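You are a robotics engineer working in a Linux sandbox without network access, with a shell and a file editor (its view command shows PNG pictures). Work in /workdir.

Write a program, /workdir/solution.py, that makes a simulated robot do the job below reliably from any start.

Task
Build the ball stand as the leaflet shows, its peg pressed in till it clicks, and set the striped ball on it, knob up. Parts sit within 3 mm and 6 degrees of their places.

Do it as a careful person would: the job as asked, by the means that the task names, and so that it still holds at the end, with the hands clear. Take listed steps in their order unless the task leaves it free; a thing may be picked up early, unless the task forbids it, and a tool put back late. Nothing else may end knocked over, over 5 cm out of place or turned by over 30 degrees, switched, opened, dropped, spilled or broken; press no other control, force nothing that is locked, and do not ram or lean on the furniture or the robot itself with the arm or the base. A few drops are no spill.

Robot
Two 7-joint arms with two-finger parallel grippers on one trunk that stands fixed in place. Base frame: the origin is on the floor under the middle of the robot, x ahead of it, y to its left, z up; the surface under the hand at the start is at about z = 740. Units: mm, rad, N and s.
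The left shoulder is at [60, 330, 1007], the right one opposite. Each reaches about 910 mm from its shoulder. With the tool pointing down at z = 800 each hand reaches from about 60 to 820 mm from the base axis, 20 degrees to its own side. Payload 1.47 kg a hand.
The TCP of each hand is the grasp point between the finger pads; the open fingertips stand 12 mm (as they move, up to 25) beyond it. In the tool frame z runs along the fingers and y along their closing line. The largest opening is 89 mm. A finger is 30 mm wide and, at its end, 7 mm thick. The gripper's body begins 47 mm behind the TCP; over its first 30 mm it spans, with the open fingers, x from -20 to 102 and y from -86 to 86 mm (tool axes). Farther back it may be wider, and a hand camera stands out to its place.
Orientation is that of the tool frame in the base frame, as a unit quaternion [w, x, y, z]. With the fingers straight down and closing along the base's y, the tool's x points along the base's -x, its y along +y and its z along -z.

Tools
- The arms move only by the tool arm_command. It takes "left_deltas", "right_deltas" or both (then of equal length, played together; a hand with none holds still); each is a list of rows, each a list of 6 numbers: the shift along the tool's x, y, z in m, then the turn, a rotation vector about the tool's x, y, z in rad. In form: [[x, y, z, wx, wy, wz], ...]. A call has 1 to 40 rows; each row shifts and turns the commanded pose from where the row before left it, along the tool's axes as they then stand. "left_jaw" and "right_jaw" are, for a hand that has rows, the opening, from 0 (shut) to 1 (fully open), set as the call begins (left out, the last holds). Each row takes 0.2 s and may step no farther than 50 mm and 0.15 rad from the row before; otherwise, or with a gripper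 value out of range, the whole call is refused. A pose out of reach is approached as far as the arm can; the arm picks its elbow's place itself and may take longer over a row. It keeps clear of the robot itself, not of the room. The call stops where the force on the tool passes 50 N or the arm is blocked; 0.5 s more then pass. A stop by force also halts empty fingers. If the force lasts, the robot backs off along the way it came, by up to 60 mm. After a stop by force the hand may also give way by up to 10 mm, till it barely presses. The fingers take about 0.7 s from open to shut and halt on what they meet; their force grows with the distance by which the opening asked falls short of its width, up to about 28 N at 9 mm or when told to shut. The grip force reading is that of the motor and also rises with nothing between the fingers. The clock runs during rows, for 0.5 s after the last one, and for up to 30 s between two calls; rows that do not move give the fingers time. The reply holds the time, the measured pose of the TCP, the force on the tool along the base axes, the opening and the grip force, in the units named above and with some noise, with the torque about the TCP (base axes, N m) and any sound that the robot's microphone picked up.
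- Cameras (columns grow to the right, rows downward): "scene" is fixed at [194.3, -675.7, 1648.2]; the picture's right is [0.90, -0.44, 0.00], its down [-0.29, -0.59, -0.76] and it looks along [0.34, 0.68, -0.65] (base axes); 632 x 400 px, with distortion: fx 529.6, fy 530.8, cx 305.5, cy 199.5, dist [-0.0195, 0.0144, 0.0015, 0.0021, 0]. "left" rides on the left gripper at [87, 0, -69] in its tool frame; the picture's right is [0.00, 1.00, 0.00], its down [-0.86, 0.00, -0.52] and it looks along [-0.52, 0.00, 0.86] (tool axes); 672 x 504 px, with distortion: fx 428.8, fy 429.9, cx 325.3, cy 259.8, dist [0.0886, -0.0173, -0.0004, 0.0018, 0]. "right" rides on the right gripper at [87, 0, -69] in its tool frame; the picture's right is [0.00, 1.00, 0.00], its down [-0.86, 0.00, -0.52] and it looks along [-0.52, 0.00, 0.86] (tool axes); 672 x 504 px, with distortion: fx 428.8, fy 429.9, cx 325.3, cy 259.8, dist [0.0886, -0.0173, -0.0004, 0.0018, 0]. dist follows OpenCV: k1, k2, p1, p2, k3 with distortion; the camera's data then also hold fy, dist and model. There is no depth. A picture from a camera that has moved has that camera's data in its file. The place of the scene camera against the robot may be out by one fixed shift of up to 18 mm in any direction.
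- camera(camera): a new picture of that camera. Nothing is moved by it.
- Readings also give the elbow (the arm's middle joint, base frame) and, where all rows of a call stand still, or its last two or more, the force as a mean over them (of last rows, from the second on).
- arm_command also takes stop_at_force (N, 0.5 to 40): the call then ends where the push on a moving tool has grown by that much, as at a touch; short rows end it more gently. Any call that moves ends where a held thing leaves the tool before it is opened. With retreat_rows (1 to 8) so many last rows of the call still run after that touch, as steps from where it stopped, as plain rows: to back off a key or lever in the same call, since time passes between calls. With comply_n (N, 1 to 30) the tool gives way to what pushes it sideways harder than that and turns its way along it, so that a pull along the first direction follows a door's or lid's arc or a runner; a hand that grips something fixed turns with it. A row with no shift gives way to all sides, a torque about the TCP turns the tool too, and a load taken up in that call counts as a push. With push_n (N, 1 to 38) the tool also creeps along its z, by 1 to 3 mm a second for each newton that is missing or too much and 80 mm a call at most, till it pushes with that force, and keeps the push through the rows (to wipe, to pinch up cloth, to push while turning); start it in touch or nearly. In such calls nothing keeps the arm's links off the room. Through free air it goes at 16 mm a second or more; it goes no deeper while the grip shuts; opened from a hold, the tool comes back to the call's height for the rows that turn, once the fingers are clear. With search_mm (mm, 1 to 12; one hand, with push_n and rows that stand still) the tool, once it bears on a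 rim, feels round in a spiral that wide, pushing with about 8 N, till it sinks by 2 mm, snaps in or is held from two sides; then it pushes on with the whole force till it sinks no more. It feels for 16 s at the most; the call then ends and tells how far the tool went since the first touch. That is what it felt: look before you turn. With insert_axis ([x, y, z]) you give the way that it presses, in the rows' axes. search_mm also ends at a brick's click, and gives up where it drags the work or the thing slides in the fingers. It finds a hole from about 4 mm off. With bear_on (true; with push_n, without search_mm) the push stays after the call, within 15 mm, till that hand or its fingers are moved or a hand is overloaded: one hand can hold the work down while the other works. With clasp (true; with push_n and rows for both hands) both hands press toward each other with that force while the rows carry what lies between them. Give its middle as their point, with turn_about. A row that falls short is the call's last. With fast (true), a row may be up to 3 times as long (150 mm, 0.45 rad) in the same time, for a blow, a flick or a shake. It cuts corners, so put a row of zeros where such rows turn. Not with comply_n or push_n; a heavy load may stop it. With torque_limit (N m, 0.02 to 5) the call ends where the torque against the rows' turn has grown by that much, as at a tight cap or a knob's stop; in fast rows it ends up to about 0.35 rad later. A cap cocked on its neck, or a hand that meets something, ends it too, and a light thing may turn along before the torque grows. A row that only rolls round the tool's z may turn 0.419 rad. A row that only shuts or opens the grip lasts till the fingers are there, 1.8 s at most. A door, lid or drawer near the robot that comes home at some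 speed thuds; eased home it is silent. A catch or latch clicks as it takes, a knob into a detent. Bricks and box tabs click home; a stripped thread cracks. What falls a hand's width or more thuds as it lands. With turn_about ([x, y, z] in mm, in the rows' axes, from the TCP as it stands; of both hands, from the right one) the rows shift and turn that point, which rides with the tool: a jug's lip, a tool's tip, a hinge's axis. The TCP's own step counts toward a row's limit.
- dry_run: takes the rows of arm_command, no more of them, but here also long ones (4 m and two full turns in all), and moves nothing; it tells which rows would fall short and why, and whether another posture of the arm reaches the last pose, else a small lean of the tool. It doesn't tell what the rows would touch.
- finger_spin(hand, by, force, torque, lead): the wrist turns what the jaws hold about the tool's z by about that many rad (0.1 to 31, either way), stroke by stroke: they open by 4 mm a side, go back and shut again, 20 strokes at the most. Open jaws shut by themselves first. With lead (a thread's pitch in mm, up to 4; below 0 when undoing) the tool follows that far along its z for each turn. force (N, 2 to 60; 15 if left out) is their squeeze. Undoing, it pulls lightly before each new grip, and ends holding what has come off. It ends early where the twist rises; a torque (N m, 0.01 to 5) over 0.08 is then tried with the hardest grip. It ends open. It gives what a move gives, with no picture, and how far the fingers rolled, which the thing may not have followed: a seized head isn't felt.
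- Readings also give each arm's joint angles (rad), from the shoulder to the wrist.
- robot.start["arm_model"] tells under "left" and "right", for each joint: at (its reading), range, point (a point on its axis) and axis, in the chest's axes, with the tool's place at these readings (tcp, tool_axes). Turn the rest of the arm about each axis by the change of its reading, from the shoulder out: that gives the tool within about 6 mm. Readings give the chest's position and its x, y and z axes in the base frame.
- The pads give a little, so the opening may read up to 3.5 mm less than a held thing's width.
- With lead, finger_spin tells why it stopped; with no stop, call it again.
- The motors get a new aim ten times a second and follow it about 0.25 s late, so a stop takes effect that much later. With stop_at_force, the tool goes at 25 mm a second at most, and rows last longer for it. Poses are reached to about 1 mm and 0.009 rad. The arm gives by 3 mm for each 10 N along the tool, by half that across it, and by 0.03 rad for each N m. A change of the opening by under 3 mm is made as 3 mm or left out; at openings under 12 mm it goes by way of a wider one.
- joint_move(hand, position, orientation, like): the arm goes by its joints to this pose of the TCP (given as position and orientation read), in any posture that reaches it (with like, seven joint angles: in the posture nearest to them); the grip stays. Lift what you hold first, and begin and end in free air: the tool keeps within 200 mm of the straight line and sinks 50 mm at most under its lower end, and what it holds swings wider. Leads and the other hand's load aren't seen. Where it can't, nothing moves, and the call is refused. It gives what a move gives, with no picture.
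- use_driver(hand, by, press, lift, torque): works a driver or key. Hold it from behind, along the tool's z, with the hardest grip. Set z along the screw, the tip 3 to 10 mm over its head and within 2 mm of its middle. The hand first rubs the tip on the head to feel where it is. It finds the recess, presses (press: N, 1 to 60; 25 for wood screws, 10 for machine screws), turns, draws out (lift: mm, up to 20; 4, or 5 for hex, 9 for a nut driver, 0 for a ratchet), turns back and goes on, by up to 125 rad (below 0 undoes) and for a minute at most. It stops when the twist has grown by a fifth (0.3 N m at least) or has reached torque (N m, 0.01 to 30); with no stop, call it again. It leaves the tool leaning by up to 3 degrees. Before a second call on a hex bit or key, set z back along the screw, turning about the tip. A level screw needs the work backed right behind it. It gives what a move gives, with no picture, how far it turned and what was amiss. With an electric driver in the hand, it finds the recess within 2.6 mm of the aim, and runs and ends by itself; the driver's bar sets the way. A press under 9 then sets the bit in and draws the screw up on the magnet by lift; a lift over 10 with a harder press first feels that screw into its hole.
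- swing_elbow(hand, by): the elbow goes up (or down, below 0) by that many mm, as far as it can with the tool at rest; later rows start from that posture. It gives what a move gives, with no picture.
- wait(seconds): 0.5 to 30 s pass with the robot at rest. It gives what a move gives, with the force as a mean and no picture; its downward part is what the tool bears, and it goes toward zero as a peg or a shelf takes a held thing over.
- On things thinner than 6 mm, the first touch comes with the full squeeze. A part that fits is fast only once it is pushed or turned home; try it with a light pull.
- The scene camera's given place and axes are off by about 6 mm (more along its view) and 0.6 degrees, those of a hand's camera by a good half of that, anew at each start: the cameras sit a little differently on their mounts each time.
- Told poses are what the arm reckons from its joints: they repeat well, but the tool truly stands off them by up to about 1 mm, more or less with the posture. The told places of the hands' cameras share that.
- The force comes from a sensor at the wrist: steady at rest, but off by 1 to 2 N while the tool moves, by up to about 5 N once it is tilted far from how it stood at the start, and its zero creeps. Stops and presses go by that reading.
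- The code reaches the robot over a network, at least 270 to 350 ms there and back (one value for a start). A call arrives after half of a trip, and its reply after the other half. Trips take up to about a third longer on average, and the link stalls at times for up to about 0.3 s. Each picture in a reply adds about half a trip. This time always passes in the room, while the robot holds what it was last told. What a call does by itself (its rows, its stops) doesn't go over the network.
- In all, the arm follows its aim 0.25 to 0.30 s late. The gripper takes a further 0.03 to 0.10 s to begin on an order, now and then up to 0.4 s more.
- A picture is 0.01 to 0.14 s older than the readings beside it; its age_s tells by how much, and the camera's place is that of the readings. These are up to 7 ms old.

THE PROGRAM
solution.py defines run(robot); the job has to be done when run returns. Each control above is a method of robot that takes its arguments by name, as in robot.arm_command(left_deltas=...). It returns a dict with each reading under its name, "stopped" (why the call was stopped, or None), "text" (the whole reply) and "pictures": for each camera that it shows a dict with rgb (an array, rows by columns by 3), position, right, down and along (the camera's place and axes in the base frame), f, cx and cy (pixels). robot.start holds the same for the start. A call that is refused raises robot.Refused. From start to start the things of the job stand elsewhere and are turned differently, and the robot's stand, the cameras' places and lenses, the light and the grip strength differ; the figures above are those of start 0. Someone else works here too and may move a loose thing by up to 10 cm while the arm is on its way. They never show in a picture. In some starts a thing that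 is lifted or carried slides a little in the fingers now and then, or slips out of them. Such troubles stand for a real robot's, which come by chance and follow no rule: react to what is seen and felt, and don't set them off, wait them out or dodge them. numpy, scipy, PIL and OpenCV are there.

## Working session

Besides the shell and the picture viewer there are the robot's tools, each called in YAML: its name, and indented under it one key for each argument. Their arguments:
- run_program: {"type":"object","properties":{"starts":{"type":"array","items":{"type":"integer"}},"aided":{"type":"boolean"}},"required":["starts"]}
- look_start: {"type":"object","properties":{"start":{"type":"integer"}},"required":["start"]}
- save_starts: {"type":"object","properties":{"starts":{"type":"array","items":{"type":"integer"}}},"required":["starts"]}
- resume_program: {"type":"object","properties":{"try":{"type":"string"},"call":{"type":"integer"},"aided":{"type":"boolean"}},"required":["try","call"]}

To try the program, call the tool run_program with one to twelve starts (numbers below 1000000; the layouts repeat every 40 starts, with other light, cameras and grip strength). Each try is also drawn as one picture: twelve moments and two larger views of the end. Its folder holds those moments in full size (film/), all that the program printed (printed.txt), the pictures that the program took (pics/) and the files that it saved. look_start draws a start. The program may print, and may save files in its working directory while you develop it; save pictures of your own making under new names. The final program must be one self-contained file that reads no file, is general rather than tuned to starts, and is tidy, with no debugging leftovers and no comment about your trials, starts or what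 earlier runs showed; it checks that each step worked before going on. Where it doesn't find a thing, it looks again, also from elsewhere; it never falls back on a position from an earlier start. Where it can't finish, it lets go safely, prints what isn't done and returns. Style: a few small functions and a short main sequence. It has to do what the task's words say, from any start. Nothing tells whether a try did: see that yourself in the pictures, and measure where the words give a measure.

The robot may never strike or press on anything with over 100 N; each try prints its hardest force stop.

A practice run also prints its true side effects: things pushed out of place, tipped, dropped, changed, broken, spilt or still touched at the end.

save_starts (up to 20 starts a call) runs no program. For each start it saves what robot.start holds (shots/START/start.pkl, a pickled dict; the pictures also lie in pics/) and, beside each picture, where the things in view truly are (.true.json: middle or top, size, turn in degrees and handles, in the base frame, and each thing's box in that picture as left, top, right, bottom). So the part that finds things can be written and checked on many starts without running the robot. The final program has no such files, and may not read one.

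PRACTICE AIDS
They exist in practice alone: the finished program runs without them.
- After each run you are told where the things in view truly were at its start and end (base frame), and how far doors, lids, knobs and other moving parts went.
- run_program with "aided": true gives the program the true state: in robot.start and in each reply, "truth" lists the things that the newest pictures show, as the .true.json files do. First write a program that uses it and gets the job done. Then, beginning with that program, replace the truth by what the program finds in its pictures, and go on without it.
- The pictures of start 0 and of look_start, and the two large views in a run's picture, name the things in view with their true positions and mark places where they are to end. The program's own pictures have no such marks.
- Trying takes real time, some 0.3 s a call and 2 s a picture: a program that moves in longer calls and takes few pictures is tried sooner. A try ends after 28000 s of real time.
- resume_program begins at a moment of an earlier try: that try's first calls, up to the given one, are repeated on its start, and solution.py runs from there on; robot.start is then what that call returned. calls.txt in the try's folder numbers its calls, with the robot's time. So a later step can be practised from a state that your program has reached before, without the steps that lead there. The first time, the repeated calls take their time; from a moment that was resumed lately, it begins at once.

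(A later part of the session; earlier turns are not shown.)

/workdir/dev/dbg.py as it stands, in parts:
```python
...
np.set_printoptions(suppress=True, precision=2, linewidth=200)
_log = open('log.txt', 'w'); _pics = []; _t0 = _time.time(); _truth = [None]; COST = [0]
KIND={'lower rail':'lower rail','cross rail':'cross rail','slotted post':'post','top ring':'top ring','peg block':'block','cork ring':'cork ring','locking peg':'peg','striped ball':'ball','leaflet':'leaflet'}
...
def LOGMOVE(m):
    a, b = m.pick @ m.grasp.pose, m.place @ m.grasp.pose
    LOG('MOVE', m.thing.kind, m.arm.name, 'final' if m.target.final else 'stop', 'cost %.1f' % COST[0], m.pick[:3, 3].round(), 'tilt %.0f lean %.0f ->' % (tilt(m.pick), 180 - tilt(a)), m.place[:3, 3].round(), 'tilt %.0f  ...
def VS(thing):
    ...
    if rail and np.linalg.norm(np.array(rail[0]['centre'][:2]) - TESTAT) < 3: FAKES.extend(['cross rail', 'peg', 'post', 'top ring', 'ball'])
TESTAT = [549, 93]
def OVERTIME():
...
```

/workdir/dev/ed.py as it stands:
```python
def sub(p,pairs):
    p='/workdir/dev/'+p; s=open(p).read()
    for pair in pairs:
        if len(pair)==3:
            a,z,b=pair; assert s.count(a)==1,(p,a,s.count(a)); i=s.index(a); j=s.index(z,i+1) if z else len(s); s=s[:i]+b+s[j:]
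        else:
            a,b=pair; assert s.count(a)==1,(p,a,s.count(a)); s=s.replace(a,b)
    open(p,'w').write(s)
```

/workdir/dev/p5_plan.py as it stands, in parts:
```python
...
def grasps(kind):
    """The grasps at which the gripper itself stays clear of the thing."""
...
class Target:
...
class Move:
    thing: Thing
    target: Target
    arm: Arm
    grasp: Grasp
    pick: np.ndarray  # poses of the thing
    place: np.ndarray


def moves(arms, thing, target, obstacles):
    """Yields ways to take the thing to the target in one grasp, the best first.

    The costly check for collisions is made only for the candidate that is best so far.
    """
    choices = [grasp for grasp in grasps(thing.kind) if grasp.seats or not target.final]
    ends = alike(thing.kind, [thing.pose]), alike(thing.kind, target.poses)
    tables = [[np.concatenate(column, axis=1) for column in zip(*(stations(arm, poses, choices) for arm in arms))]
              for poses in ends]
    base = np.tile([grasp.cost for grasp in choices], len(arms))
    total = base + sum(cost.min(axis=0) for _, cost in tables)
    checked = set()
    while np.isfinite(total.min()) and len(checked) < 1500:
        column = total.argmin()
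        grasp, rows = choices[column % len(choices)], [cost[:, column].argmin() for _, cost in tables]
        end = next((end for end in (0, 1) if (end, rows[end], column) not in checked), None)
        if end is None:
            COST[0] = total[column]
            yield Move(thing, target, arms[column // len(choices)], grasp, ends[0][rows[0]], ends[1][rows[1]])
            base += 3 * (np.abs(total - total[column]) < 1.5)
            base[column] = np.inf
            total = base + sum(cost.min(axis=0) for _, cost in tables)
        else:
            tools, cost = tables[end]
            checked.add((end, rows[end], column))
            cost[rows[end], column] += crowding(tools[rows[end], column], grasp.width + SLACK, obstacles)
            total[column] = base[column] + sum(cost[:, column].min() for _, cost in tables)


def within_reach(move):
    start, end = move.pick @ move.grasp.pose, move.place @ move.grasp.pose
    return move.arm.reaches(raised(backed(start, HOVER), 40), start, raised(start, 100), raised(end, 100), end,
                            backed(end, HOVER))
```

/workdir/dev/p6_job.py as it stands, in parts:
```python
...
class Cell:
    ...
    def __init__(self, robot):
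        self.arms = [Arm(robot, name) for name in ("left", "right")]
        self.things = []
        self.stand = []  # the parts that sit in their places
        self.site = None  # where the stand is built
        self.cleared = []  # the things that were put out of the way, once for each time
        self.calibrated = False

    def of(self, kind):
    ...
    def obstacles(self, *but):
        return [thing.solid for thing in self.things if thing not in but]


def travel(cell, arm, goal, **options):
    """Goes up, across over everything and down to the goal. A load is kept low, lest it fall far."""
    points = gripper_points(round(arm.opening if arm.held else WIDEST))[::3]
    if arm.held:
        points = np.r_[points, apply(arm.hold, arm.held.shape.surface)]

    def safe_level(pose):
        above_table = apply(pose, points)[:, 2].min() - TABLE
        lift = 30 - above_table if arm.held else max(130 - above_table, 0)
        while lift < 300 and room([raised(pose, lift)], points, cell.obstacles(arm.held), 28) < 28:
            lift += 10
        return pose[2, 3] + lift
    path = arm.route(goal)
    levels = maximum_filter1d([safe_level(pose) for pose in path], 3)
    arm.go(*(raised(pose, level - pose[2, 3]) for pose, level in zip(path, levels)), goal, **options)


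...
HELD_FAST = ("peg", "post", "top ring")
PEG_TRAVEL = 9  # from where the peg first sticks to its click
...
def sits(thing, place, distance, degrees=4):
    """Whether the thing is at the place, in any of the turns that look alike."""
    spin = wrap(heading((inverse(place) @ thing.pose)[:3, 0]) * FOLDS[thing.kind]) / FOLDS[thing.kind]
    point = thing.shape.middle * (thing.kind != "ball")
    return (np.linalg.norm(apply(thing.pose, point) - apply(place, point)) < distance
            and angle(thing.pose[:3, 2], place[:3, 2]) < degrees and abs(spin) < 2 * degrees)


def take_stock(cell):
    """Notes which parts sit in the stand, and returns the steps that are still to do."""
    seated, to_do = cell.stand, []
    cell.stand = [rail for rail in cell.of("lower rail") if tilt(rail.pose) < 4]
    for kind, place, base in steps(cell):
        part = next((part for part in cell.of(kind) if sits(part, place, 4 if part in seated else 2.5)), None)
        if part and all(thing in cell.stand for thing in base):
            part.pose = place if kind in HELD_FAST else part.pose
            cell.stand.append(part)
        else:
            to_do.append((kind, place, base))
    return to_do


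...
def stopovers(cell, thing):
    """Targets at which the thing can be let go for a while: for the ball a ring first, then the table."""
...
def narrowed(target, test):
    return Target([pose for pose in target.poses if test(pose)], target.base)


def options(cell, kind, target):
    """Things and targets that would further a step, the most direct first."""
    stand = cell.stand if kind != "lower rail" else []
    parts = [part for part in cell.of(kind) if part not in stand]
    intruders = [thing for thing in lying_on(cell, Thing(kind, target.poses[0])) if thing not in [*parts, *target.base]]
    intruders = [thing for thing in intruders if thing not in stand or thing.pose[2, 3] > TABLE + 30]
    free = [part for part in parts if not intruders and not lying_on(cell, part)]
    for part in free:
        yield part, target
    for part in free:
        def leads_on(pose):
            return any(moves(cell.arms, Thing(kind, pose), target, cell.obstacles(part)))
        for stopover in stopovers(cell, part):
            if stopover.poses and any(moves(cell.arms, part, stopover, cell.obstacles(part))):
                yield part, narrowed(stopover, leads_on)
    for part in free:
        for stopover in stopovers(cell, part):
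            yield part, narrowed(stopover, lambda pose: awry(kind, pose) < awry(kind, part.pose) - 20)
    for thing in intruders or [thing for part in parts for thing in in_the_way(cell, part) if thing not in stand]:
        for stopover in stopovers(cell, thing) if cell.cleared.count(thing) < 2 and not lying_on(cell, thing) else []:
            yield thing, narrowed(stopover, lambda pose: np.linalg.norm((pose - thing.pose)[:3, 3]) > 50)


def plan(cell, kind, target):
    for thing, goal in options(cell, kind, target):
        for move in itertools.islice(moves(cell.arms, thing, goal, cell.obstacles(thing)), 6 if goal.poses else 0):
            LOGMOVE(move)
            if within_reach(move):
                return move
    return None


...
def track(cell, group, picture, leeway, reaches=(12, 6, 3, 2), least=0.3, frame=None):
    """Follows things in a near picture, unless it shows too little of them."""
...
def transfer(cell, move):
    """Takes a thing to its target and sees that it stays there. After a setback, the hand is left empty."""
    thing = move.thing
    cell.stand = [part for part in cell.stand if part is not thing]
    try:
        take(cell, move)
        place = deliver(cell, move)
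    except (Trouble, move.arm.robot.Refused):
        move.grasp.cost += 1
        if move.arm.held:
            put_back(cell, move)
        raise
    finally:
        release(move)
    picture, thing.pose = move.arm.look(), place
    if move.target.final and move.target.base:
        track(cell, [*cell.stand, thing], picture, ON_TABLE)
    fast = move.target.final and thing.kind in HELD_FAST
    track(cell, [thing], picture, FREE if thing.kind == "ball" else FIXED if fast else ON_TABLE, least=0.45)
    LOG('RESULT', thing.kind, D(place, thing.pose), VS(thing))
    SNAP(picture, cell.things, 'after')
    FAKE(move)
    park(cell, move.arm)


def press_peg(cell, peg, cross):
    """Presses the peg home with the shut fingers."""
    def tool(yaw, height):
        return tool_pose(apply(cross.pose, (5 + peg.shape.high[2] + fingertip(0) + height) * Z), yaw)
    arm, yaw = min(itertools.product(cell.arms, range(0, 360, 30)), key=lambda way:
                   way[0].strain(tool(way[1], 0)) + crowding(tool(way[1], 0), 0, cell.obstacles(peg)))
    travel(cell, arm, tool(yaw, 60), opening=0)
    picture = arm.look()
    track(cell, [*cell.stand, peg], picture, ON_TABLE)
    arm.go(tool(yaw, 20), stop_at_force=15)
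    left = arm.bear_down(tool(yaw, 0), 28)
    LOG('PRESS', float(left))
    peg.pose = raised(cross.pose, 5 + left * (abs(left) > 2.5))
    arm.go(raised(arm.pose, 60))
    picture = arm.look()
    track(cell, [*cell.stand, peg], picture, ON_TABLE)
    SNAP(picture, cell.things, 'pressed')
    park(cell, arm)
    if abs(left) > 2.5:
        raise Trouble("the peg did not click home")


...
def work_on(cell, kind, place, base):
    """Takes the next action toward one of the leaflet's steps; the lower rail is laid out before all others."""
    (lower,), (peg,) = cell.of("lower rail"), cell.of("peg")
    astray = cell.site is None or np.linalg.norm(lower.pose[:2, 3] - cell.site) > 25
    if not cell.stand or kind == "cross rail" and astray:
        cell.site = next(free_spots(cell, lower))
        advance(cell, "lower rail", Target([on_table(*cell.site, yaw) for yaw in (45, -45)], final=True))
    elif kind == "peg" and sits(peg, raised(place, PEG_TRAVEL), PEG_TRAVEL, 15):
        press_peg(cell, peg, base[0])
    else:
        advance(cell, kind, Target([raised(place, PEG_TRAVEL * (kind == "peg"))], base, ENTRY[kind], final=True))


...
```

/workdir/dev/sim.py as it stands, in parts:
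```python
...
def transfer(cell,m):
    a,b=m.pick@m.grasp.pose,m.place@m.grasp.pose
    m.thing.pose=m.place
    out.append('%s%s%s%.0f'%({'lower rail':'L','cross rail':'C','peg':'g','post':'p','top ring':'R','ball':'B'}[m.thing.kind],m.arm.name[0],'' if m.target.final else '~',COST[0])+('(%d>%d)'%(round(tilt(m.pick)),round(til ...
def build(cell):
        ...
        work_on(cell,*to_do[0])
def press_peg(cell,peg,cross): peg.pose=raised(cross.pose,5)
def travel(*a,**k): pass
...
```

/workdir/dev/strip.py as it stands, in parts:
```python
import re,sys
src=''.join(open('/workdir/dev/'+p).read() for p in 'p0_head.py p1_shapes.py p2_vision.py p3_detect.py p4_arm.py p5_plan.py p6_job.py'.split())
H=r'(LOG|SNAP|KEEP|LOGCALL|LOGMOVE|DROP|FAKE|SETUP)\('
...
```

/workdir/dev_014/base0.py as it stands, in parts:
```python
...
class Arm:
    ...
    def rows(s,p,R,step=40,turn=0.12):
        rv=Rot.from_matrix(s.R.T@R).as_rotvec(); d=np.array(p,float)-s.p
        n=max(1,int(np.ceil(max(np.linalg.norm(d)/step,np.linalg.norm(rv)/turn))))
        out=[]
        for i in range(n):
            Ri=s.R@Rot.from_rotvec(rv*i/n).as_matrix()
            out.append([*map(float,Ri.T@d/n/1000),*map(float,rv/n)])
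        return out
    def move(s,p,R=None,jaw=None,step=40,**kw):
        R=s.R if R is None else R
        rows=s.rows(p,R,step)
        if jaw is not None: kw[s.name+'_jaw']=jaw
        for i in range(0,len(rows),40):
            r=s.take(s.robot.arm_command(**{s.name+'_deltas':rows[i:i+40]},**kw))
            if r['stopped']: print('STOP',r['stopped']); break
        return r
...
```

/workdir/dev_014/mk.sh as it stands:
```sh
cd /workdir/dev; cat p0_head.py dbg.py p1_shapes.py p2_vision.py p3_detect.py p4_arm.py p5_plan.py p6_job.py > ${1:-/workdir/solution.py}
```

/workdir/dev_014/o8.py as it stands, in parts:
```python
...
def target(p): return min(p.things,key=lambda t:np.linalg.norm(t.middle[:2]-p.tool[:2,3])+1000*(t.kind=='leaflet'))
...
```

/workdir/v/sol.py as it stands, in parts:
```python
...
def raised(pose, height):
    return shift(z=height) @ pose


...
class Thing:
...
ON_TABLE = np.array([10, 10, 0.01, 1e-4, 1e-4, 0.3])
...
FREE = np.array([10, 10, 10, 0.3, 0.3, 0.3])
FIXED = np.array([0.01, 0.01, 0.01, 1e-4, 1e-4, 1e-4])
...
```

```bash
cd /workdir; grep 'MOVE\|TROUBLE\|dry' runs/018_start50/log.txt | head -24 | cut -c1-260; echo; grep 'MOVE\|TROUBLE\|dry' runs/018_start51/log.txt | cut -c1-200
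```

```text
 408 MOVE lower rail left final cost 0.1 [519. 206. 740.] tilt 0 lean 0 -> [380. 130. 740.] tilt 0 lean 0
 479 MOVE cross rail right final cost 1.6 [548.  69. 740.] tilt 0 lean 0 -> [380. 130. 740.] tilt 0 lean 0
 554 MOVE peg left stop cost 1.2 [449.  -7. 748.] tilt 90 lean 0 -> [433. -20. 748.] tilt 90 lean 0
 629 MOVE peg left stop cost 1.2 [434. -24. 748.] tilt 90 lean 0 -> [433. -20. 748.] tilt 90 lean 0
 684 MOVE peg right final cost 21.2 [434. -20. 748.] tilt 90 lean 50 -> [381. 132. 754.] tilt 0 lean 40
 686 dry right hand would fall short: row 15, 16 (row 15: the arm is stretched; short by 23.0 mm and 0.14 rad; another posture of the arm reaches the last pose)
 686 MOVE peg right final cost 24.2 [434. -20. 748.] tilt 90 lean 50 -> [381. 132. 754.] tilt 0 lean 40
 687 dry right hand would fall short: row 15, 16 (row 15: the arm is stretched; short by 23.0 mm and 0.14 rad; another posture of the arm reaches the last pose)
 687 MOVE peg right final cost 27.7 [434. -20. 748.] tilt 90 lean 50 -> [381. 132. 754.] tilt 0 lean 40
 688 dry right hand would fall short: row 15, 16 (row 15: the arm is stretched; short by 24.0 mm and 0.157 rad; another posture of the arm reaches the last pose)
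 688 MOVE peg right final cost 30.7 [434. -20. 748.] tilt 90 lean 50 -> [381. 132. 754.] tilt 0 lean 40
 689 dry right hand would fall short: row 15, 16 (row 15: the arm is stretched; short by 24.0 mm and 0.157 rad; another posture of the arm reaches the last pose)
 698 MOVE peg left stop cost 1.2 [434. -20. 748.] tilt 90 lean 0 -> [433. -20. 748.] tilt 90 lean 0
 762 MOVE peg left stop cost 1.2 [435. -20. 748.] tilt 90 lean 0 -> [433. -20. 748.] tilt 90 lean 0
 811 MOVE peg right final cost 21.2 [434. -20. 748.] tilt 90 lean 50 -> [381. 132. 754.] tilt 0 lean 40
 812 dry right hand would fall short: row 15, 16 (row 15: the arm is stretched; short by 24.0 mm and 0.157 rad; another posture of the arm reaches the last pose)
 812 MOVE peg right final cost 24.2 [434. -20. 748.] tilt 90 lean 50 -> [381. 132. 754.] tilt 0 lean 40
 813 dry right hand would fall short: row 15, 16 (row 15: the arm is stretched; short by 24.0 mm and 0.157 rad; another posture of the arm reaches the last pose)
 824 MOVE peg left stop cost 1.2 [434. -20. 748.] tilt 90 lean 0 -> [433. -20. 748.] tilt 90 lean 0
 877 MOVE peg right final cost 21.3 [435. -20. 748.] tilt 90 lean 50 -> [381. 132. 754.] tilt 0 lean 40
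 878 dry right hand would fall short: row 15, 16 (row 15: the arm is stretched; short by 23.0 mm and 0.14 rad; another posture of the arm reaches the last pose)
 878 MOVE peg right final cost 24.3 [435. -20. 748.] tilt 90 lean 50 -> [381. 132. 754.] tilt 0 lean 40
 879 dry right hand would fall short: row 15, 16 (row 15: the arm is stretched; short by 23.0 mm and 0.14 rad; another posture of the arm reaches the last pose)
 879 MOVE peg right final cost 27.8 [435. -20. 748.] tilt 90 lean 50 -> [381. 132. 754.] tilt 0 lean 40

 590 MOVE lower rail left final cost 0.4 [548. 120. 740.] tilt 0 lean 0 -> [390.  30. 740.] tilt 0 lean 0
 661 MOVE cross rail left final cost 4.2 [607.  -8. 740.] tilt 0 lean 10 -> [391.  30. 740.] tilt 0 lean 10
 725 MOVE peg left final cost 21.1 [ 419. -173.  748.] tilt 90 lean 50 -> [392.  31. 754.] tilt 0 lean 40
 727 dry left hand would fall short: row 14, 15 (row 14: the arm is stretched; short by 32.0 mm and 0.14 rad; another posture of the arm reaches the last pose)
 727 MOVE peg left final cost 24.1 [ 419. -173.  748.] tilt 90 lean 50 -> [392.  31. 754.] tilt 0 lean 40
 728 dry left hand would fall short: row 14, 15 (row 14: the arm is stretched; short by 32.0 mm and 0.14 rad; another posture of the arm reaches the last pose)
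 738 MOVE peg left stop cost 1.2 [ 419. -173.  748.] tilt 90 lean 0 -> [ 373. -110.  748.] tilt 90 lean 0
 798 MOVE peg left stop cost 1.2 [ 373. -114.  748.] tilt 90 lean 0 -> [ 373. -110.  748.] tilt 90 lean 0
 847 MOVE peg left final cost 21.9 [ 374. -110.  748.] tilt 90 lean 50 -> [392.  31. 754.] tilt 0 lean 40
 849 dry left hand would fall short: row 10, 11 (row 10: the arm is stretched; short by 31.0 mm and 0.157 rad; another posture of the arm reaches the last pose)
 849 MOVE peg left final cost 24.9 [ 374. -110.  748.] tilt 90 lean 50 -> [392.  31. 754.] tilt 0 lean 40
 850 dry left hand would fall short: row 10, 11 (row 10: the arm is stretched; short by 31.0 mm and 0.157 rad; another posture of the arm reaches the last pose)
 850 MOVE peg left final cost 28.3 [ 374. -110.  748.] tilt 90 lean 50 -> [392.  31. 754.] tilt 0 lean 40
 852 dry left hand would fall short: row 10, 11 (row 10: the arm is stretched; short by 33.0 mm and 0.175 rad; another posture of the arm reaches the last pose)
 852 MOVE peg left final cost 31.3 [ 374. -110.  748.] tilt 90 lean 50 -> [392.  31. 754.] tilt 0 lean 40
 853 dry left hand would fall short: row 10, 11 (row 10: the arm is stretched; short by 33.0 mm and 0.175 rad; another posture of the arm reaches the last pose)
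 871 MOVE peg left stop cost 1.2 [ 374. -110.  748.] tilt 90 lean 0 -> [ 373. -110.  748.] tilt 90 lean 0
 918 MOVE peg left final cost 22.0 [ 374. -110.  748.] tilt 90 lean 50 -> [392.  31. 754.] tilt 0 lean 40
 919 dry left hand would fall short: row 10, 11 (row 10: the arm is stretched; short by 31.0 mm and 0.157 rad; another posture of the arm reaches the last pose)
 919 MOVE peg left final cost 25.0 [ 374. -110.  748.] tilt 90 lean 50 -> [392.  31. 754.] tilt 0 lean 40
 921 dry left hand would fall short: row 10, 11 (row 10: the arm is stretched; short by 31.0 mm and 0.157 rad; another posture of the arm reaches the last pose)
 921 MOVE peg left final cost 28.3 [ 374. -110.  748.] tilt 90 lean 50 -> [392.  31. 754.] tilt 0 lean 40
 922 dry left hand would fall short: row 10, 11 (row 10: the arm is stretched; short by 33.0 mm and 0.175 rad; another posture of the arm reaches the last pose)
 922 MOVE peg left final cost 31.3 [ 374. -110.  748.] tilt 90 lean 50 -> [392.  31. 754.] tilt 0 lean 40
 923 dry left hand would fall short: row 10, 11 (row 10: the arm is stretched; short by 33.0 mm and 0.175 rad; another posture of the arm reaches the last pose)
 940 MOVE peg left stop cost 1.2 [ 374. -110.  748.] tilt 90 lean 0 -> [ 373. -110.  748.] tilt 90 lean 0
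 985 MOVE peg left final cost 22.0 [ 374. -110.  748.] tilt 90 lean 50 -> [392.  31. 754.] tilt 0 lean 40
 986 dry left hand would fall short: row 10, 11 (row 10: the arm is stretched; short by 36.0 mm and 0.192 rad; another posture of the arm reaches the last pose)
 986 MOVE peg left final cost 25.0 [ 374. -110.  748.] tilt 90 lean 50 -> [392.  31. 754.] tilt 0 lean 40
 987 dry left hand would fall short: row 10, 11 (row 10: the arm is stretched; short by 36.0 mm and 0.192 rad; another posture of the arm reaches the last pose)
1000 MOVE peg left stop cost 1.2 [ 374. -110.  748.] tilt 90 lean 0 -> [ 373. -110.  748.] tilt 90 lean 0
1049 MOVE peg left final cost 22.0 [ 374. -110.  748.] tilt 90 lean 50 -> [392.  31. 754.] tilt 0 lean 40
1050 dry left hand would fall short: row 10, 11 (row 10: the arm is stretched; short by 29.0 mm and 0.157 rad; another posture of the arm reaches the last pose)
1050 MOVE peg left final cost 25.0 [ 374. -110.  748.] tilt 90 lean 50 -> [392.  31. 754.] tilt 0 lean 40
1051 dry left hand would fall short: row 10, 11 (row 10: the arm is stretched; short by 29.0 mm and 0.157 rad; another posture of the arm reaches the last pose)
1051 MOVE peg left final cost 28.4 [ 374. -110.  748.] tilt 90 lean 50 -> [392.  31. 754.] tilt 0 lean 40
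1053 dry left hand would fall short: row 10, 11 (row 10: the arm is stretched; short by 31.0 mm and 0.157 rad; another posture of the arm reaches the last pose)
1053 MOVE peg left final cost 31.4 [ 374. -110.  748.] tilt 90 lean 50 -> [392.  31. 754.] tilt 0 lean 40
1054 dry left hand would fall short: row 10, 11 (row 10: the arm is stretched; short by 31.0 mm and 0.157 rad; another posture of the arm reaches the last pose)
1082 MOVE peg left stop cost 1.2 [ 374. -110.  748.] tilt 90 lean 0 -> [ 373. -110.  748.] tilt 90 lean 0
1130 MOVE peg left final cost 21.9 [ 373. -110.  748.] tilt 90 lean 50 -> [392.  31. 754.] tilt 0 lean 40
1132 dry left hand would fall short: row 10, 11 (row 10: the arm is stretched; short by 29.0 mm and 0.157 rad; another posture of the arm reaches the last pose)
1132 MOVE peg left final cost 24.9 [ 373. -110.  748.] tilt 90 lean 50 -> [392.  31. 754.] tilt 0 lean 40
1133 dry left hand would fall short: row 10, 11 (row 10: the arm is stretched; short by 29.0 mm and 0.157 rad; another posture of the arm reaches the last pose)
1134 MOVE peg left final cost 28.3 [ 373. -110.  748.] tilt 90 lean 50 -> [392.  31. 754.] tilt 0 lean 40
1135 dry left hand would fall short: row 10, 11 (row 10: the arm is stretched; short by 31.0 mm and 0.157 rad; another posture of the arm reaches the last pose)
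1135 MOVE peg left final cost 31.3 [ 373. -110.  748.] tilt 90 lean 50 -> [392.  31. 754.] tilt 0 lean 40
1136 dry left hand would fall short: row 10, 11 (row 10: the arm is stretched; short by 31.0 mm and 0.157 rad; another posture of the arm reaches the last pose)
1154 MOVE peg left stop cost 1.2 [ 373. -110.  748.] tilt 90 lean 0 -> [ 373. -110.  748.] tilt 90 lean 0
1207 MOVE peg left final cost 22.0 [ 375. -110.  748.] tilt 90 lean 50 -> [392.  31. 754.] tilt 0 lean 40
1209 dry left hand would fall short: row 10, 11 (row 10: the arm is stretched; short by 34.0 mm and 0.175 rad; another posture of the arm reaches the last pose)
1209 MOVE peg left final cost 25.0 [ 375. -110.  748.] tilt 90 lean 50 -> [392.  31. 754.] tilt 0 lean 40
1210 dry left hand would fall short: row 10, 11 (row 10: the arm is stretched; short by 34.0 mm and 0.175 rad; another posture of the arm reaches the last pose)
1210 MOVE peg left final cost 28.3 [ 375. -110.  748.] tilt 90 lean 50 -> [392.  31. 754.] tilt 0 lean 40
1212 dry left hand would fall short: row 10, 11 (row 10: the arm is stretched; short by 35.0 mm and 0.192 rad; another posture of the arm reaches the last pose)
1212 MOVE peg left final cost 31.3 [ 375. -110.  748.] tilt 90 lean 50 -> [392.  31. 754.] tilt 0 lean 40
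1213 dry left hand would fall short: row 10, 11 (row 10: the arm is stretched; short by 35.0 mm and 0.192 rad; another posture of the arm reaches the last pose)
1222 MOVE peg left stop cost 1.2 [ 375. -110.  748.] tilt 90 lean 0 -> [ 373. -110.  748.] tilt 90 lean 0
1269 MOVE peg left final cost 21.9 [ 374. -110.  748.] tilt 90 lean 50 -> [392.  31. 754.] tilt 0 lean 40
1270 dry left hand would fall short: row 10, 11 (row 10: the arm is stretched; short by 33.0 mm and 0.175 rad; another posture of the arm reaches the last pose)
1270 MOVE peg left final cost 24.9 [ 374. -110.  748.] tilt 90 lean 50 -> [392.  31. 754.] tilt 0 lean 40
1271 dry left hand would fall short: row 10, 11 (row 10: the arm is stretched; short by 33.0 mm and 0.175 rad; another posture of the arm reaches the last pose)
1271 MOVE peg left final cost 28.3 [ 374. -110.  748.] tilt 90 lean 50 -> [392.  31. 754.] tilt 0 lean 40
1272 dry left hand would fall short: row 10, 11 (row 10: the arm is stretched; short by 34.0 mm and 0.175 rad; another posture of the arm reaches the last pose)
1272 MOVE peg left final cost 31.3 [ 374. -110.  748.] tilt 90 lean 50 -> [392.  31. 754.] tilt 0 lean 40
1273 dry left hand would fall short: row 10, 11 (row 10: the arm is stretched; short by 34.0 mm and 0.175 rad; another posture of the arm reaches the last pose)
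1294 MOVE peg left stop cost 1.2 [ 374. -110.  748.] tilt 90 lean 0 -> [ 373. -110.  748.] tilt 90 lean 0
1310 TROUBLE the peg is not where it should be
1415 MOVE peg left final cost 15.7 [ 367. -196.  748.] tilt 90 lean 50 -> [391.  30. 754.] tilt 0 lean 40
1509 MOVE post left final cost 0.0 [677. 233. 740.] tilt 0 lean 0 -> [354.  69. 740.] tilt 0 lean 0
1570 MOVE post left final cost 0.8 [669.  71. 740.] tilt 0 lean 10 -> [431.  -8. 740.] tilt 0 lean 10
1614 MOVE post left final cost 0.0 [451. 264. 740.] tilt 0 lean 0 -> [353.  -8. 740.] tilt 0 lean 0
1658 MOVE post left final cost 0.0 [570.  49. 740.] tilt 0 lean 0 -> [429.  68. 740.] tilt 0 lean 0
1703 MOVE top ring right final cost 0.0 [ 710. -162.  740.] tilt 0 lean 0 -> [392.  30. 814.] tilt 0 lean 0
1753 MOVE ball right final cost 0.0 [ 627. -359.  796.] tilt 0 lean 0 -> [392.  30. 856.] tilt 0 lean 0
```

```bash
cd /workdir/dev; python - <<'E'
from ed import sub
sub('p5_plan.py',[
('''    place: np.ndarray


def moves''','''    place: np.ndarray
    cost: float


def moves'''),
('''            COST[0] = total[column]
            yield Move(thing, target, arms[column // len(choices)], grasp, ends[0][rows[0]], ends[1][rows[1]])
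''','''            arm = arms[column // len(choices)]
            yield Move(thing, target, arm, grasp, ends[0][rows[0]], ends[1][rows[1]], total[column])
'''),
('''    choices = [grasp for grasp in grasps(thing.kind) if grasp.seats or not target.final]
''','''    if not target.poses:
        return
    choices = [grasp for grasp in grasps(thing.kind) if grasp.seats or not target.final]
'''),
])
sub('p6_job.py',[
('''def options(cell''','''def detours(cell, part, target):
    """Stopovers from which the part can be taken on to the target in a new grasp, the easiest first."""
    def best(pose, goal):
        return next(moves(cell.arms, Thing(part.kind, pose), goal, cell.obstacles(part)), None)
    for stopover in stopovers(cell, part):
        poses = [pose for pose in stopover.poses if not sits(part, pose, 15, 10)] if best(part.pose, stopover) else []
        ways = [(best(part.pose, Target([pose], stopover.base)), best(pose, target)) for pose in poses]
        for there, onward in sorted(filter(all, ways), key=lambda way: way[0].cost + way[1].cost):
            if within_reach(onward):
                yield there.target


def options(cell'''),
('''    for part in free:
        def leads_on''','''    for part in free:
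        for stopover in stopovers(cell, part):
            yield part, narrowed(stopover, lambda pose: awry''','''    for part in free:
        for stopover in detours(cell, part, target):
            yield part, stopover
'''),
('''cell.obstacles(thing)), 6 if goal.poses else 0):''','''cell.obstacles(thing)), 6):'''),
])
sub('dbg.py',[("% COST[0]","% m.cost"),('; COST = [0]','')])
sub('sim.py',[("'~',COST[0])","'~',m.cost)"),("def travel(","def track(*a,**k): pass\ndef travel(")])
E
sed -n '/^def detours/,/^# ---/p' p6_job.py; (timeout 550 python sim.py 10 11 34 14 31 33 9 35 > /tmp/s1.txt 2>&1 &) ; timeout 550 python sim.py 0 1 2 3 4 5 6 7 8 12 15 16 17 18 19 20 2>&1 | cut -c1-150; cat /tmp/s1.txt | cut -c1-150
```

```text
def detours(cell, part, target):
    """Stopovers from which the part can be taken on to the target in a new grasp, the easiest first."""
    def best(pose, goal):
        return next(moves(cell.arms, Thing(part.kind, pose), goal, cell.obstacles(part)), None)
    for stopover in stopovers(cell, part):
        poses = [pose for pose in stopover.poses if not sits(part, pose, 15, 10)] if best(part.pose, stopover) else []
        ways = [(best(part.pose, Target([pose], stopover.base)), best(pose, target)) for pose in poses]
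        for there, onward in sorted(filter(all, ways), key=lambda way: way[0].cost + way[1].cost):
            if within_reach(onward):
                yield there.target


def options(cell, kind, target):
    """Things and targets that would further a step, the most direct first."""
    stand = cell.stand if kind != "lower rail" else []
    parts = [part for part in cell.of(kind) if part not in stand]
    intruders = [thing for thing in lying_on(cell, Thing(kind, target.poses[0])) if thing not in [*parts, *target.base]]
    intruders = [thing for thing in intruders if thing not in stand or thing.pose[2, 3] > TABLE + 30]
    free = [part for part in parts if not intruders and not lying_on(cell, part)]
    for part in free:
        yield part, target
    for part in free:
        for stopover in detours(cell, part, target):
            yield part, stopover
    for part in free:
        for stopover in stopovers(cell, part):
            yield part, narrowed(stopover, lambda pose: awry(kind, pose) < awry(kind, part.pose) - 20)
    for thing in intruders or [thing for part in parts for thing in in_the_way(cell, part) if thing not in stand]:
        for stopover in stopovers(cell, thing) if cell.cleared.count(thing) < 2 and not lying_on(cell, thing) else []:
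            yield thing, narrowed(stopover, lambda pose: np.linalg.norm((pose - thing.pose)[:3, 3]) > 50)


def plan(cell, kind, target):
    for thing, goal in options(cell, kind, target):
        for move in itertools.islice(moves(cell.arms, thing, goal, cell.obstacles(thing)), 6):
            LOGMOVE(move)
            if within_reach(move):
                return move
    return None


# ---------------------------------------------------------------- handling
0 ok ['leaflet', 'block'] 16s [440. -70.] Ll1 Cr2 gr19 pl0 pl0 pl0 pl0 Rr1 Br0(0>0)
1 ok ['leaflet'] 28s [400. -40.] Ll0 Cr2 pl~3 gl20 pl0 pl0 pl0 pl0 Rr10 Bl2(0>0)
2 ok ['leaflet'] 1s [400. 120.] Ll0 Cr2 gr18 pl0 pl0 pl0 pl0 Br~10(32>0) Rr7 Br0(0>0)
3 ok  7s [410. -10.] Ll0 Cl2 gr~5 gr17 pl1 pl0 pl0 pl0 Rr0 Br0(0>0)
4 ok ['leaflet'] 11s [430.  10.] Ll0 Cl2 gr~1 gl16 pl0 pl0 pl0 pl0 Rl0 Br1(0>0)
5 ok ['leaflet'] 7s [ 390. -220.] Ll0 Cl2 gl~3 gr16 pl0 pl1 pl0 pl1 Rr3 Br0(0>0)
6 ok ['leaflet'] 7s [410. -10.] Ll0 Cl2 gr~1 gr17 pl0 pl0 pl0 pl3 Rl0 Br1(0>0)
7 ok ['leaflet'] 16s [ 380. -170.] Ll0 Cl2 gl~4 gr16 pl3 pl0 pl0 pl1 Rr1 Bl0(0>0)
8 ok  2s [380. 260.] Ll0 Cl2 gl16 pl0 pl0 pl1 pl0 Rr3 Br1(0>0)
12 ok  1s [380. 150.] Ll0 Cr2 gl19 pl0 pl0 pl0 pl0 Rr0 Br0(0>0)
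15 ok ['leaflet'] 9s [380. -70.] Ll0 Cl2 gl~2 gr16 pl0 pl0 pl0 pl0 Rr0 Br1(0>0)
16 ok ['leaflet'] 4s [430.  10.] Ll0 Cl4 gr16 pl0 pl3 pl3 pl0 Br~2(0>0) Rr~13 Rl0 Br0(0>0)
17 ok  10s [380. 120.] Ll0 Cr2 gl~1 gr16 pl0 pl2 pl0 pl0 Rr1 Br0(0>0)
18 ok ['leaflet'] 2s [400.  30.] Ll0 Cl3 gr16 pl0 pl0 pl1 pl0 Rr0 Br13(0>0)
19 ok ['leaflet'] 2s [380. -60.] Ll1 Cr2 gr16 pl0 pl0 pl0 pl0 Rr3 Br0(0>0)
20 ok ['leaflet'] 2s [380. -70.] Ll0 Cl2 gr16 pl0 pl0 pl0 pl0 Rr2 Br0(0>0)
10 ok ['leaflet'] 32s [380. 130.] Ll0 Cr2 gl~1 gr16 pl1 pl0 pl0 pl0 Rr~15 Rl0 Br1(0>0)
11 ok ['leaflet'] 15s [390.  30.] Ll0 Cl4 gl~1 gr16 pl0 pl0 pl1 pl0 Rr0 Br0(0>0)
34 ok ['leaflet'] 13s [380. 220.] Lr~5 Cr5 gl16 pr3 pl0 pl2 pl1 Rl0 Br23(103>0)
14 ok  3s [420.   0.] Ll0 Cl6 gr16 pl0 pl0 pl0 pl0 Rr2 Br~16(124>40) Bl2(40>0)
31 ok ['leaflet'] 12s [380. 240.] Ll0 Cl2 gl~1 gl16 pl1 pl0 pl1 pl0 Rr2 Br~18(124>40) Bl2(40>0)
33 ok ['leaflet'] 13s [ 380. -180.] Ll0 Cl2 gr~2 gr16 pl0 pl0 pl0 pl1 Rr7 Br~17(124>40) Bl2(40>0)
9 ok ['leaflet'] 8s [430.  10.] Ll0 Cl3 gr~2 gl16 pl0 pl0 pl0 pl1 Rr3 Br22(111>0)
35 ok  3s [450.  10.] Ll0 Cl2 gl16 pl0 pl0 pl0 pl0 Rr3 Bl20(103>0)
```

```bash
cd /workdir; for s in 85 44 51 73 63 77; do echo == $s; grep -v 'picture\|  call' runs/018_start$s/log.txt | grep -B2 'TROUBLE.*should be' | grep 'track\|TROUBLE' | cut -c1-170; done; grep 'THING peg\|MOVE peg\|TROUBLE\|on stand' runs/018_start85/log.txt | cut -c1-150
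```

```text
== 85
 686 track ['peg'] 0.77 [ 0.   -0.01  0.29  0.52  0.    0.  ] | vs truth [-0.1  0.9  0. ] yaw 2.2 tilt 90.0/91.0
 689 track ['peg'] 0.04 [ 0.   -0.18 -1.4  -0.51 -0.   -0.  ] | vs truth [ 83.7 -25.2   0. ] yaw -9.5 tilt 90.0/91.0
 692 TROUBLE the peg is not where it should be
1100 track ['lower rail', 'cross rail', 'peg'] 0.78 [-0.37 -1.08 -0.    0.    0.    0.01] | vs truth [-0.1  0.  -0. ] yaw 0.3 tilt 0.0/0.0
1100 track ['peg'] 0.43 [ 0.  0. -0. -0. -0.  0.] | vs truth [-0.7  0.3  1.1] yaw -26.9 tilt 0.0/5.0
1100 TROUBLE the peg is not where it should be
== 44
 387 track ['lower rail'] 0.94 [ 1.75  0.37  0.    0.   -0.    0.06] | vs truth [0.6 2.1 0. ] yaw 0.4 tilt 0.0/0.0
 392 track ['lower rail'] 0.14 [-11.07  -3.51   0.    -0.     0.    -2.28] | vs truth [-48.  -33.2   0. ] yaw 0.2 tilt 0.0/0.0
 394 TROUBLE the lower rail is not where it should be
 966 track ['lower rail', 'cross rail', 'peg'] 0.82 [-0.41  1.11  0.   -0.   -0.   -0.36] | vs truth [0.4 2.1 0. ] yaw 0.3 tilt 0.0/0.0
 966 track ['peg'] 0.42 [ 0.  0. -0.  0.  0.  0.] | vs truth [-0.6  1.3  3.1] yaw 26.3 tilt 0.0/1.0
 966 TROUBLE the peg is not where it should be
== 51
1305 track ['peg'] 0.71 [ 0.    0.08  0.28  0.05  0.   -0.  ] | vs truth [ 0.2  1.  -0. ] yaw -3.4 tilt 90.0/91.0
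1307 track ['peg'] 0.02 [ 0.  0.  0. -0.  0. -0.] | vs truth [33.2 73.  -0. ] yaw -36.4 tilt 90.0/91.0
1310 TROUBLE the peg is not where it should be
== 73
 652 track ['peg'] 0.72 [ 0.   -0.14 -0.17  0.02  0.    0.  ] | vs truth [-1.1 -0.2 -0. ] yaw 10.5 tilt 90.0/91.0
 656 track ['peg'] 0.02 [0. 0. 0. 0. 0. 0.] | vs truth [56.9 25.8 -0. ] yaw 1.5 tilt 90.0/91.0
 658 TROUBLE the peg is not where it should be
== 63
 577 track ['peg'] 0.76 [ 0.    0.17  0.34 -0.1   0.   -0.  ] | vs truth [1.  0.5 0. ] yaw -0.7 tilt 90.0/91.0
 581 track ['peg'] 0.02 [-0.    0.81  0.41 -0.8   0.   -0.  ] | vs truth [ 66.3 -76.4   0. ] yaw 37.7 tilt 90.0/91.0
 583 TROUBLE the peg is not where it should be
== 77
 482 track ['cross rail'] 0.98 [ 0.35 -0.38  0.    0.   -0.    0.06] | vs truth [-0.2  0.3  0. ] yaw -0.2 tilt 0.0/0.0
 486 track ['cross rail'] 0.01 [ 0.  0.  0. -0.  0. -0.] | vs truth [-41.2 -34.7   0. ] yaw 3.8 tilt 0.0/0.0
 489 TROUBLE the cross rail is not where it should be
 361 THING peg [651.95 102.9  748.  ] yaw -49.3 tilt 90.0 new | vs truth [-0.1  0.7  0. ] yaw 4.7 tilt 90.0/91.0
 510 TROUBLE test: forget the cross rail
 588 on stand cross rail []
 653 THING peg [652.   102.78 748.01] yaw -51.1 tilt 90.0  | vs truth [-0.1  0.6  0. ] yaw 2.9 tilt 90.0/91.0
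 662 MOVE peg left stop cost 2.8 [652. 103. 748.] tilt 90 lean 0 -> [502.  58. 748.] tilt 90 lean 0
 692 TROUBLE the peg is not where it should be
 772 on stand peg [np.float64(0.3045682686625846), np.float64(0.31464023966575716)]
 798 THING peg [571.26 129.52 748.  ] yaw -42.2 tilt 90.0 new | vs truth [-0.4 -0.   0. ] yaw -0.2 tilt 90.0/91.0
 802 MOVE peg left stop cost 1.9 [571. 130. 748.] tilt 90 lean 0 -> [502.  58. 748.] tilt 90 lean 0
 863 MOVE peg right final cost 15.7 [502.  57. 748.] tilt 90 lean 50 -> [ 391. -222.  754.] tilt 0 lean 40
 889 TROUBLE the peg slipped out of the fingers
 976 on stand peg [np.float64(0.2870537626496883), np.float64(0.3336245967458883)]
1009 THING peg [660.42  66.58 748.  ] yaw 104.6 tilt 90.0 new | vs truth [-0.6 -0.   0. ] yaw -1.4 tilt 90.0/91.0
1010 MOVE peg right final cost 18.0 [660.  67. 748.] tilt 90 lean 50 -> [ 391. -222.  754.] tilt 0 lean 40
1100 TROUBLE the peg is not where it should be
1176 on stand peg [np.float64(0.6211143352451561), np.float64(0.7100308130182746)]
1218 THING peg [ 391.53 -222.53  752.63] yaw 45.4 tilt 3.6  | vs truth [-0.4  0.2 -0.3] yaw -26.6 tilt 3.6/5.0
1304 TROUBLE test: forget the post
1387 on stand post [np.float64(0.792371239907511), np.float64(0.3224138761730292), np.float64(0.29403115127401064), np.float64(0.2596783709434483)]
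1417 THING peg [ 393.75 -221.63  745.  ] yaw 134.7 tilt 0.0  | vs truth [-0.3  0.4  0.1] yaw -29.3 tilt 0.0/0.0
1636 TROUBLE test: forget the top ring
1700 on stand top ring [np.float64(0.8721145778436945)]
1710 THING peg [ 395.57 -223.35  744.99] yaw 135.5 tilt 0.0  | vs truth [-0.4  0.7  0.1] yaw -28.5 tilt 0.0/0.0
1753 TROUBLE test: forget the ball
1819 on stand ball [np.float64(0.7679898942956536)]
1829 THING peg [ 395.81 -223.38  745.  ] yaw 135.5 tilt 0.0  | vs truth [-0.2  0.6  0.1] yaw -28.5 tilt 0.0/0.0
```

```bash
cd /workdir/dev; python - <<'E'
from ed import sub
sub('p6_job.py',[
('''        self.calibrated = False
''','''        self.calibrated = self.clicked = False
'''),
('''        if part and all(thing in cell.stand for thing in base):''','''        if part and all(thing in cell.stand for thing in base) and (cell.clicked or kind != "peg"):'''),
('''    peg.pose = raised(cross.pose, 5 + left * (abs(left) > 2.5))
''','''    cell.clicked = abs(left) < 2.5
    peg.pose = raised(cross.pose, 5 if cell.clicked else 5 + left)
'''),
('''    if abs(left) > 2.5:
''','''    if not cell.clicked:
'''),
('''sits(peg, raised(place, PEG_TRAVEL), PEG_TRAVEL, 15)''','''sits(peg, raised(place, PEG_TRAVEL), PEG_TRAVEL + 3, 15)'''),
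('''    fast = move.target.final and thing.kind in HELD_FAST
    track(cell, [thing], picture, FREE if thing.kind == "ball" else FIXED if fast else ON_TABLE, least=0.45)
''','''    if move.target.final and thing.kind in HELD_FAST:
        track(cell, [thing], picture, FIXED, least=0.35)
    else:
        track(cell, [thing], picture, FREE if thing.kind == "ball" else ON_TABLE, least=0.45)
'''),
])
sub('sim.py',[("peg.pose=raised(cross.pose,5)","peg.pose=raised(cross.pose,5); cell.clicked=True")])
sub('dbg.py',[("TESTAT = [549, 93]","TESTAT = [0, 0]")])
E
python sim.py 8 19; sh mk.sh
```

```text
8 ok  14s [380. 260.] Ll0 Cl2 gl16 pl0 pl0 pl1 pl0 Rr3 Br1(0>0)
19 ok ['leaflet'] 2s [380. -60.] Ll1 Cr2 gr16 pl0 pl0 pl0 pl0 Rr3 Br0(0>0)
```

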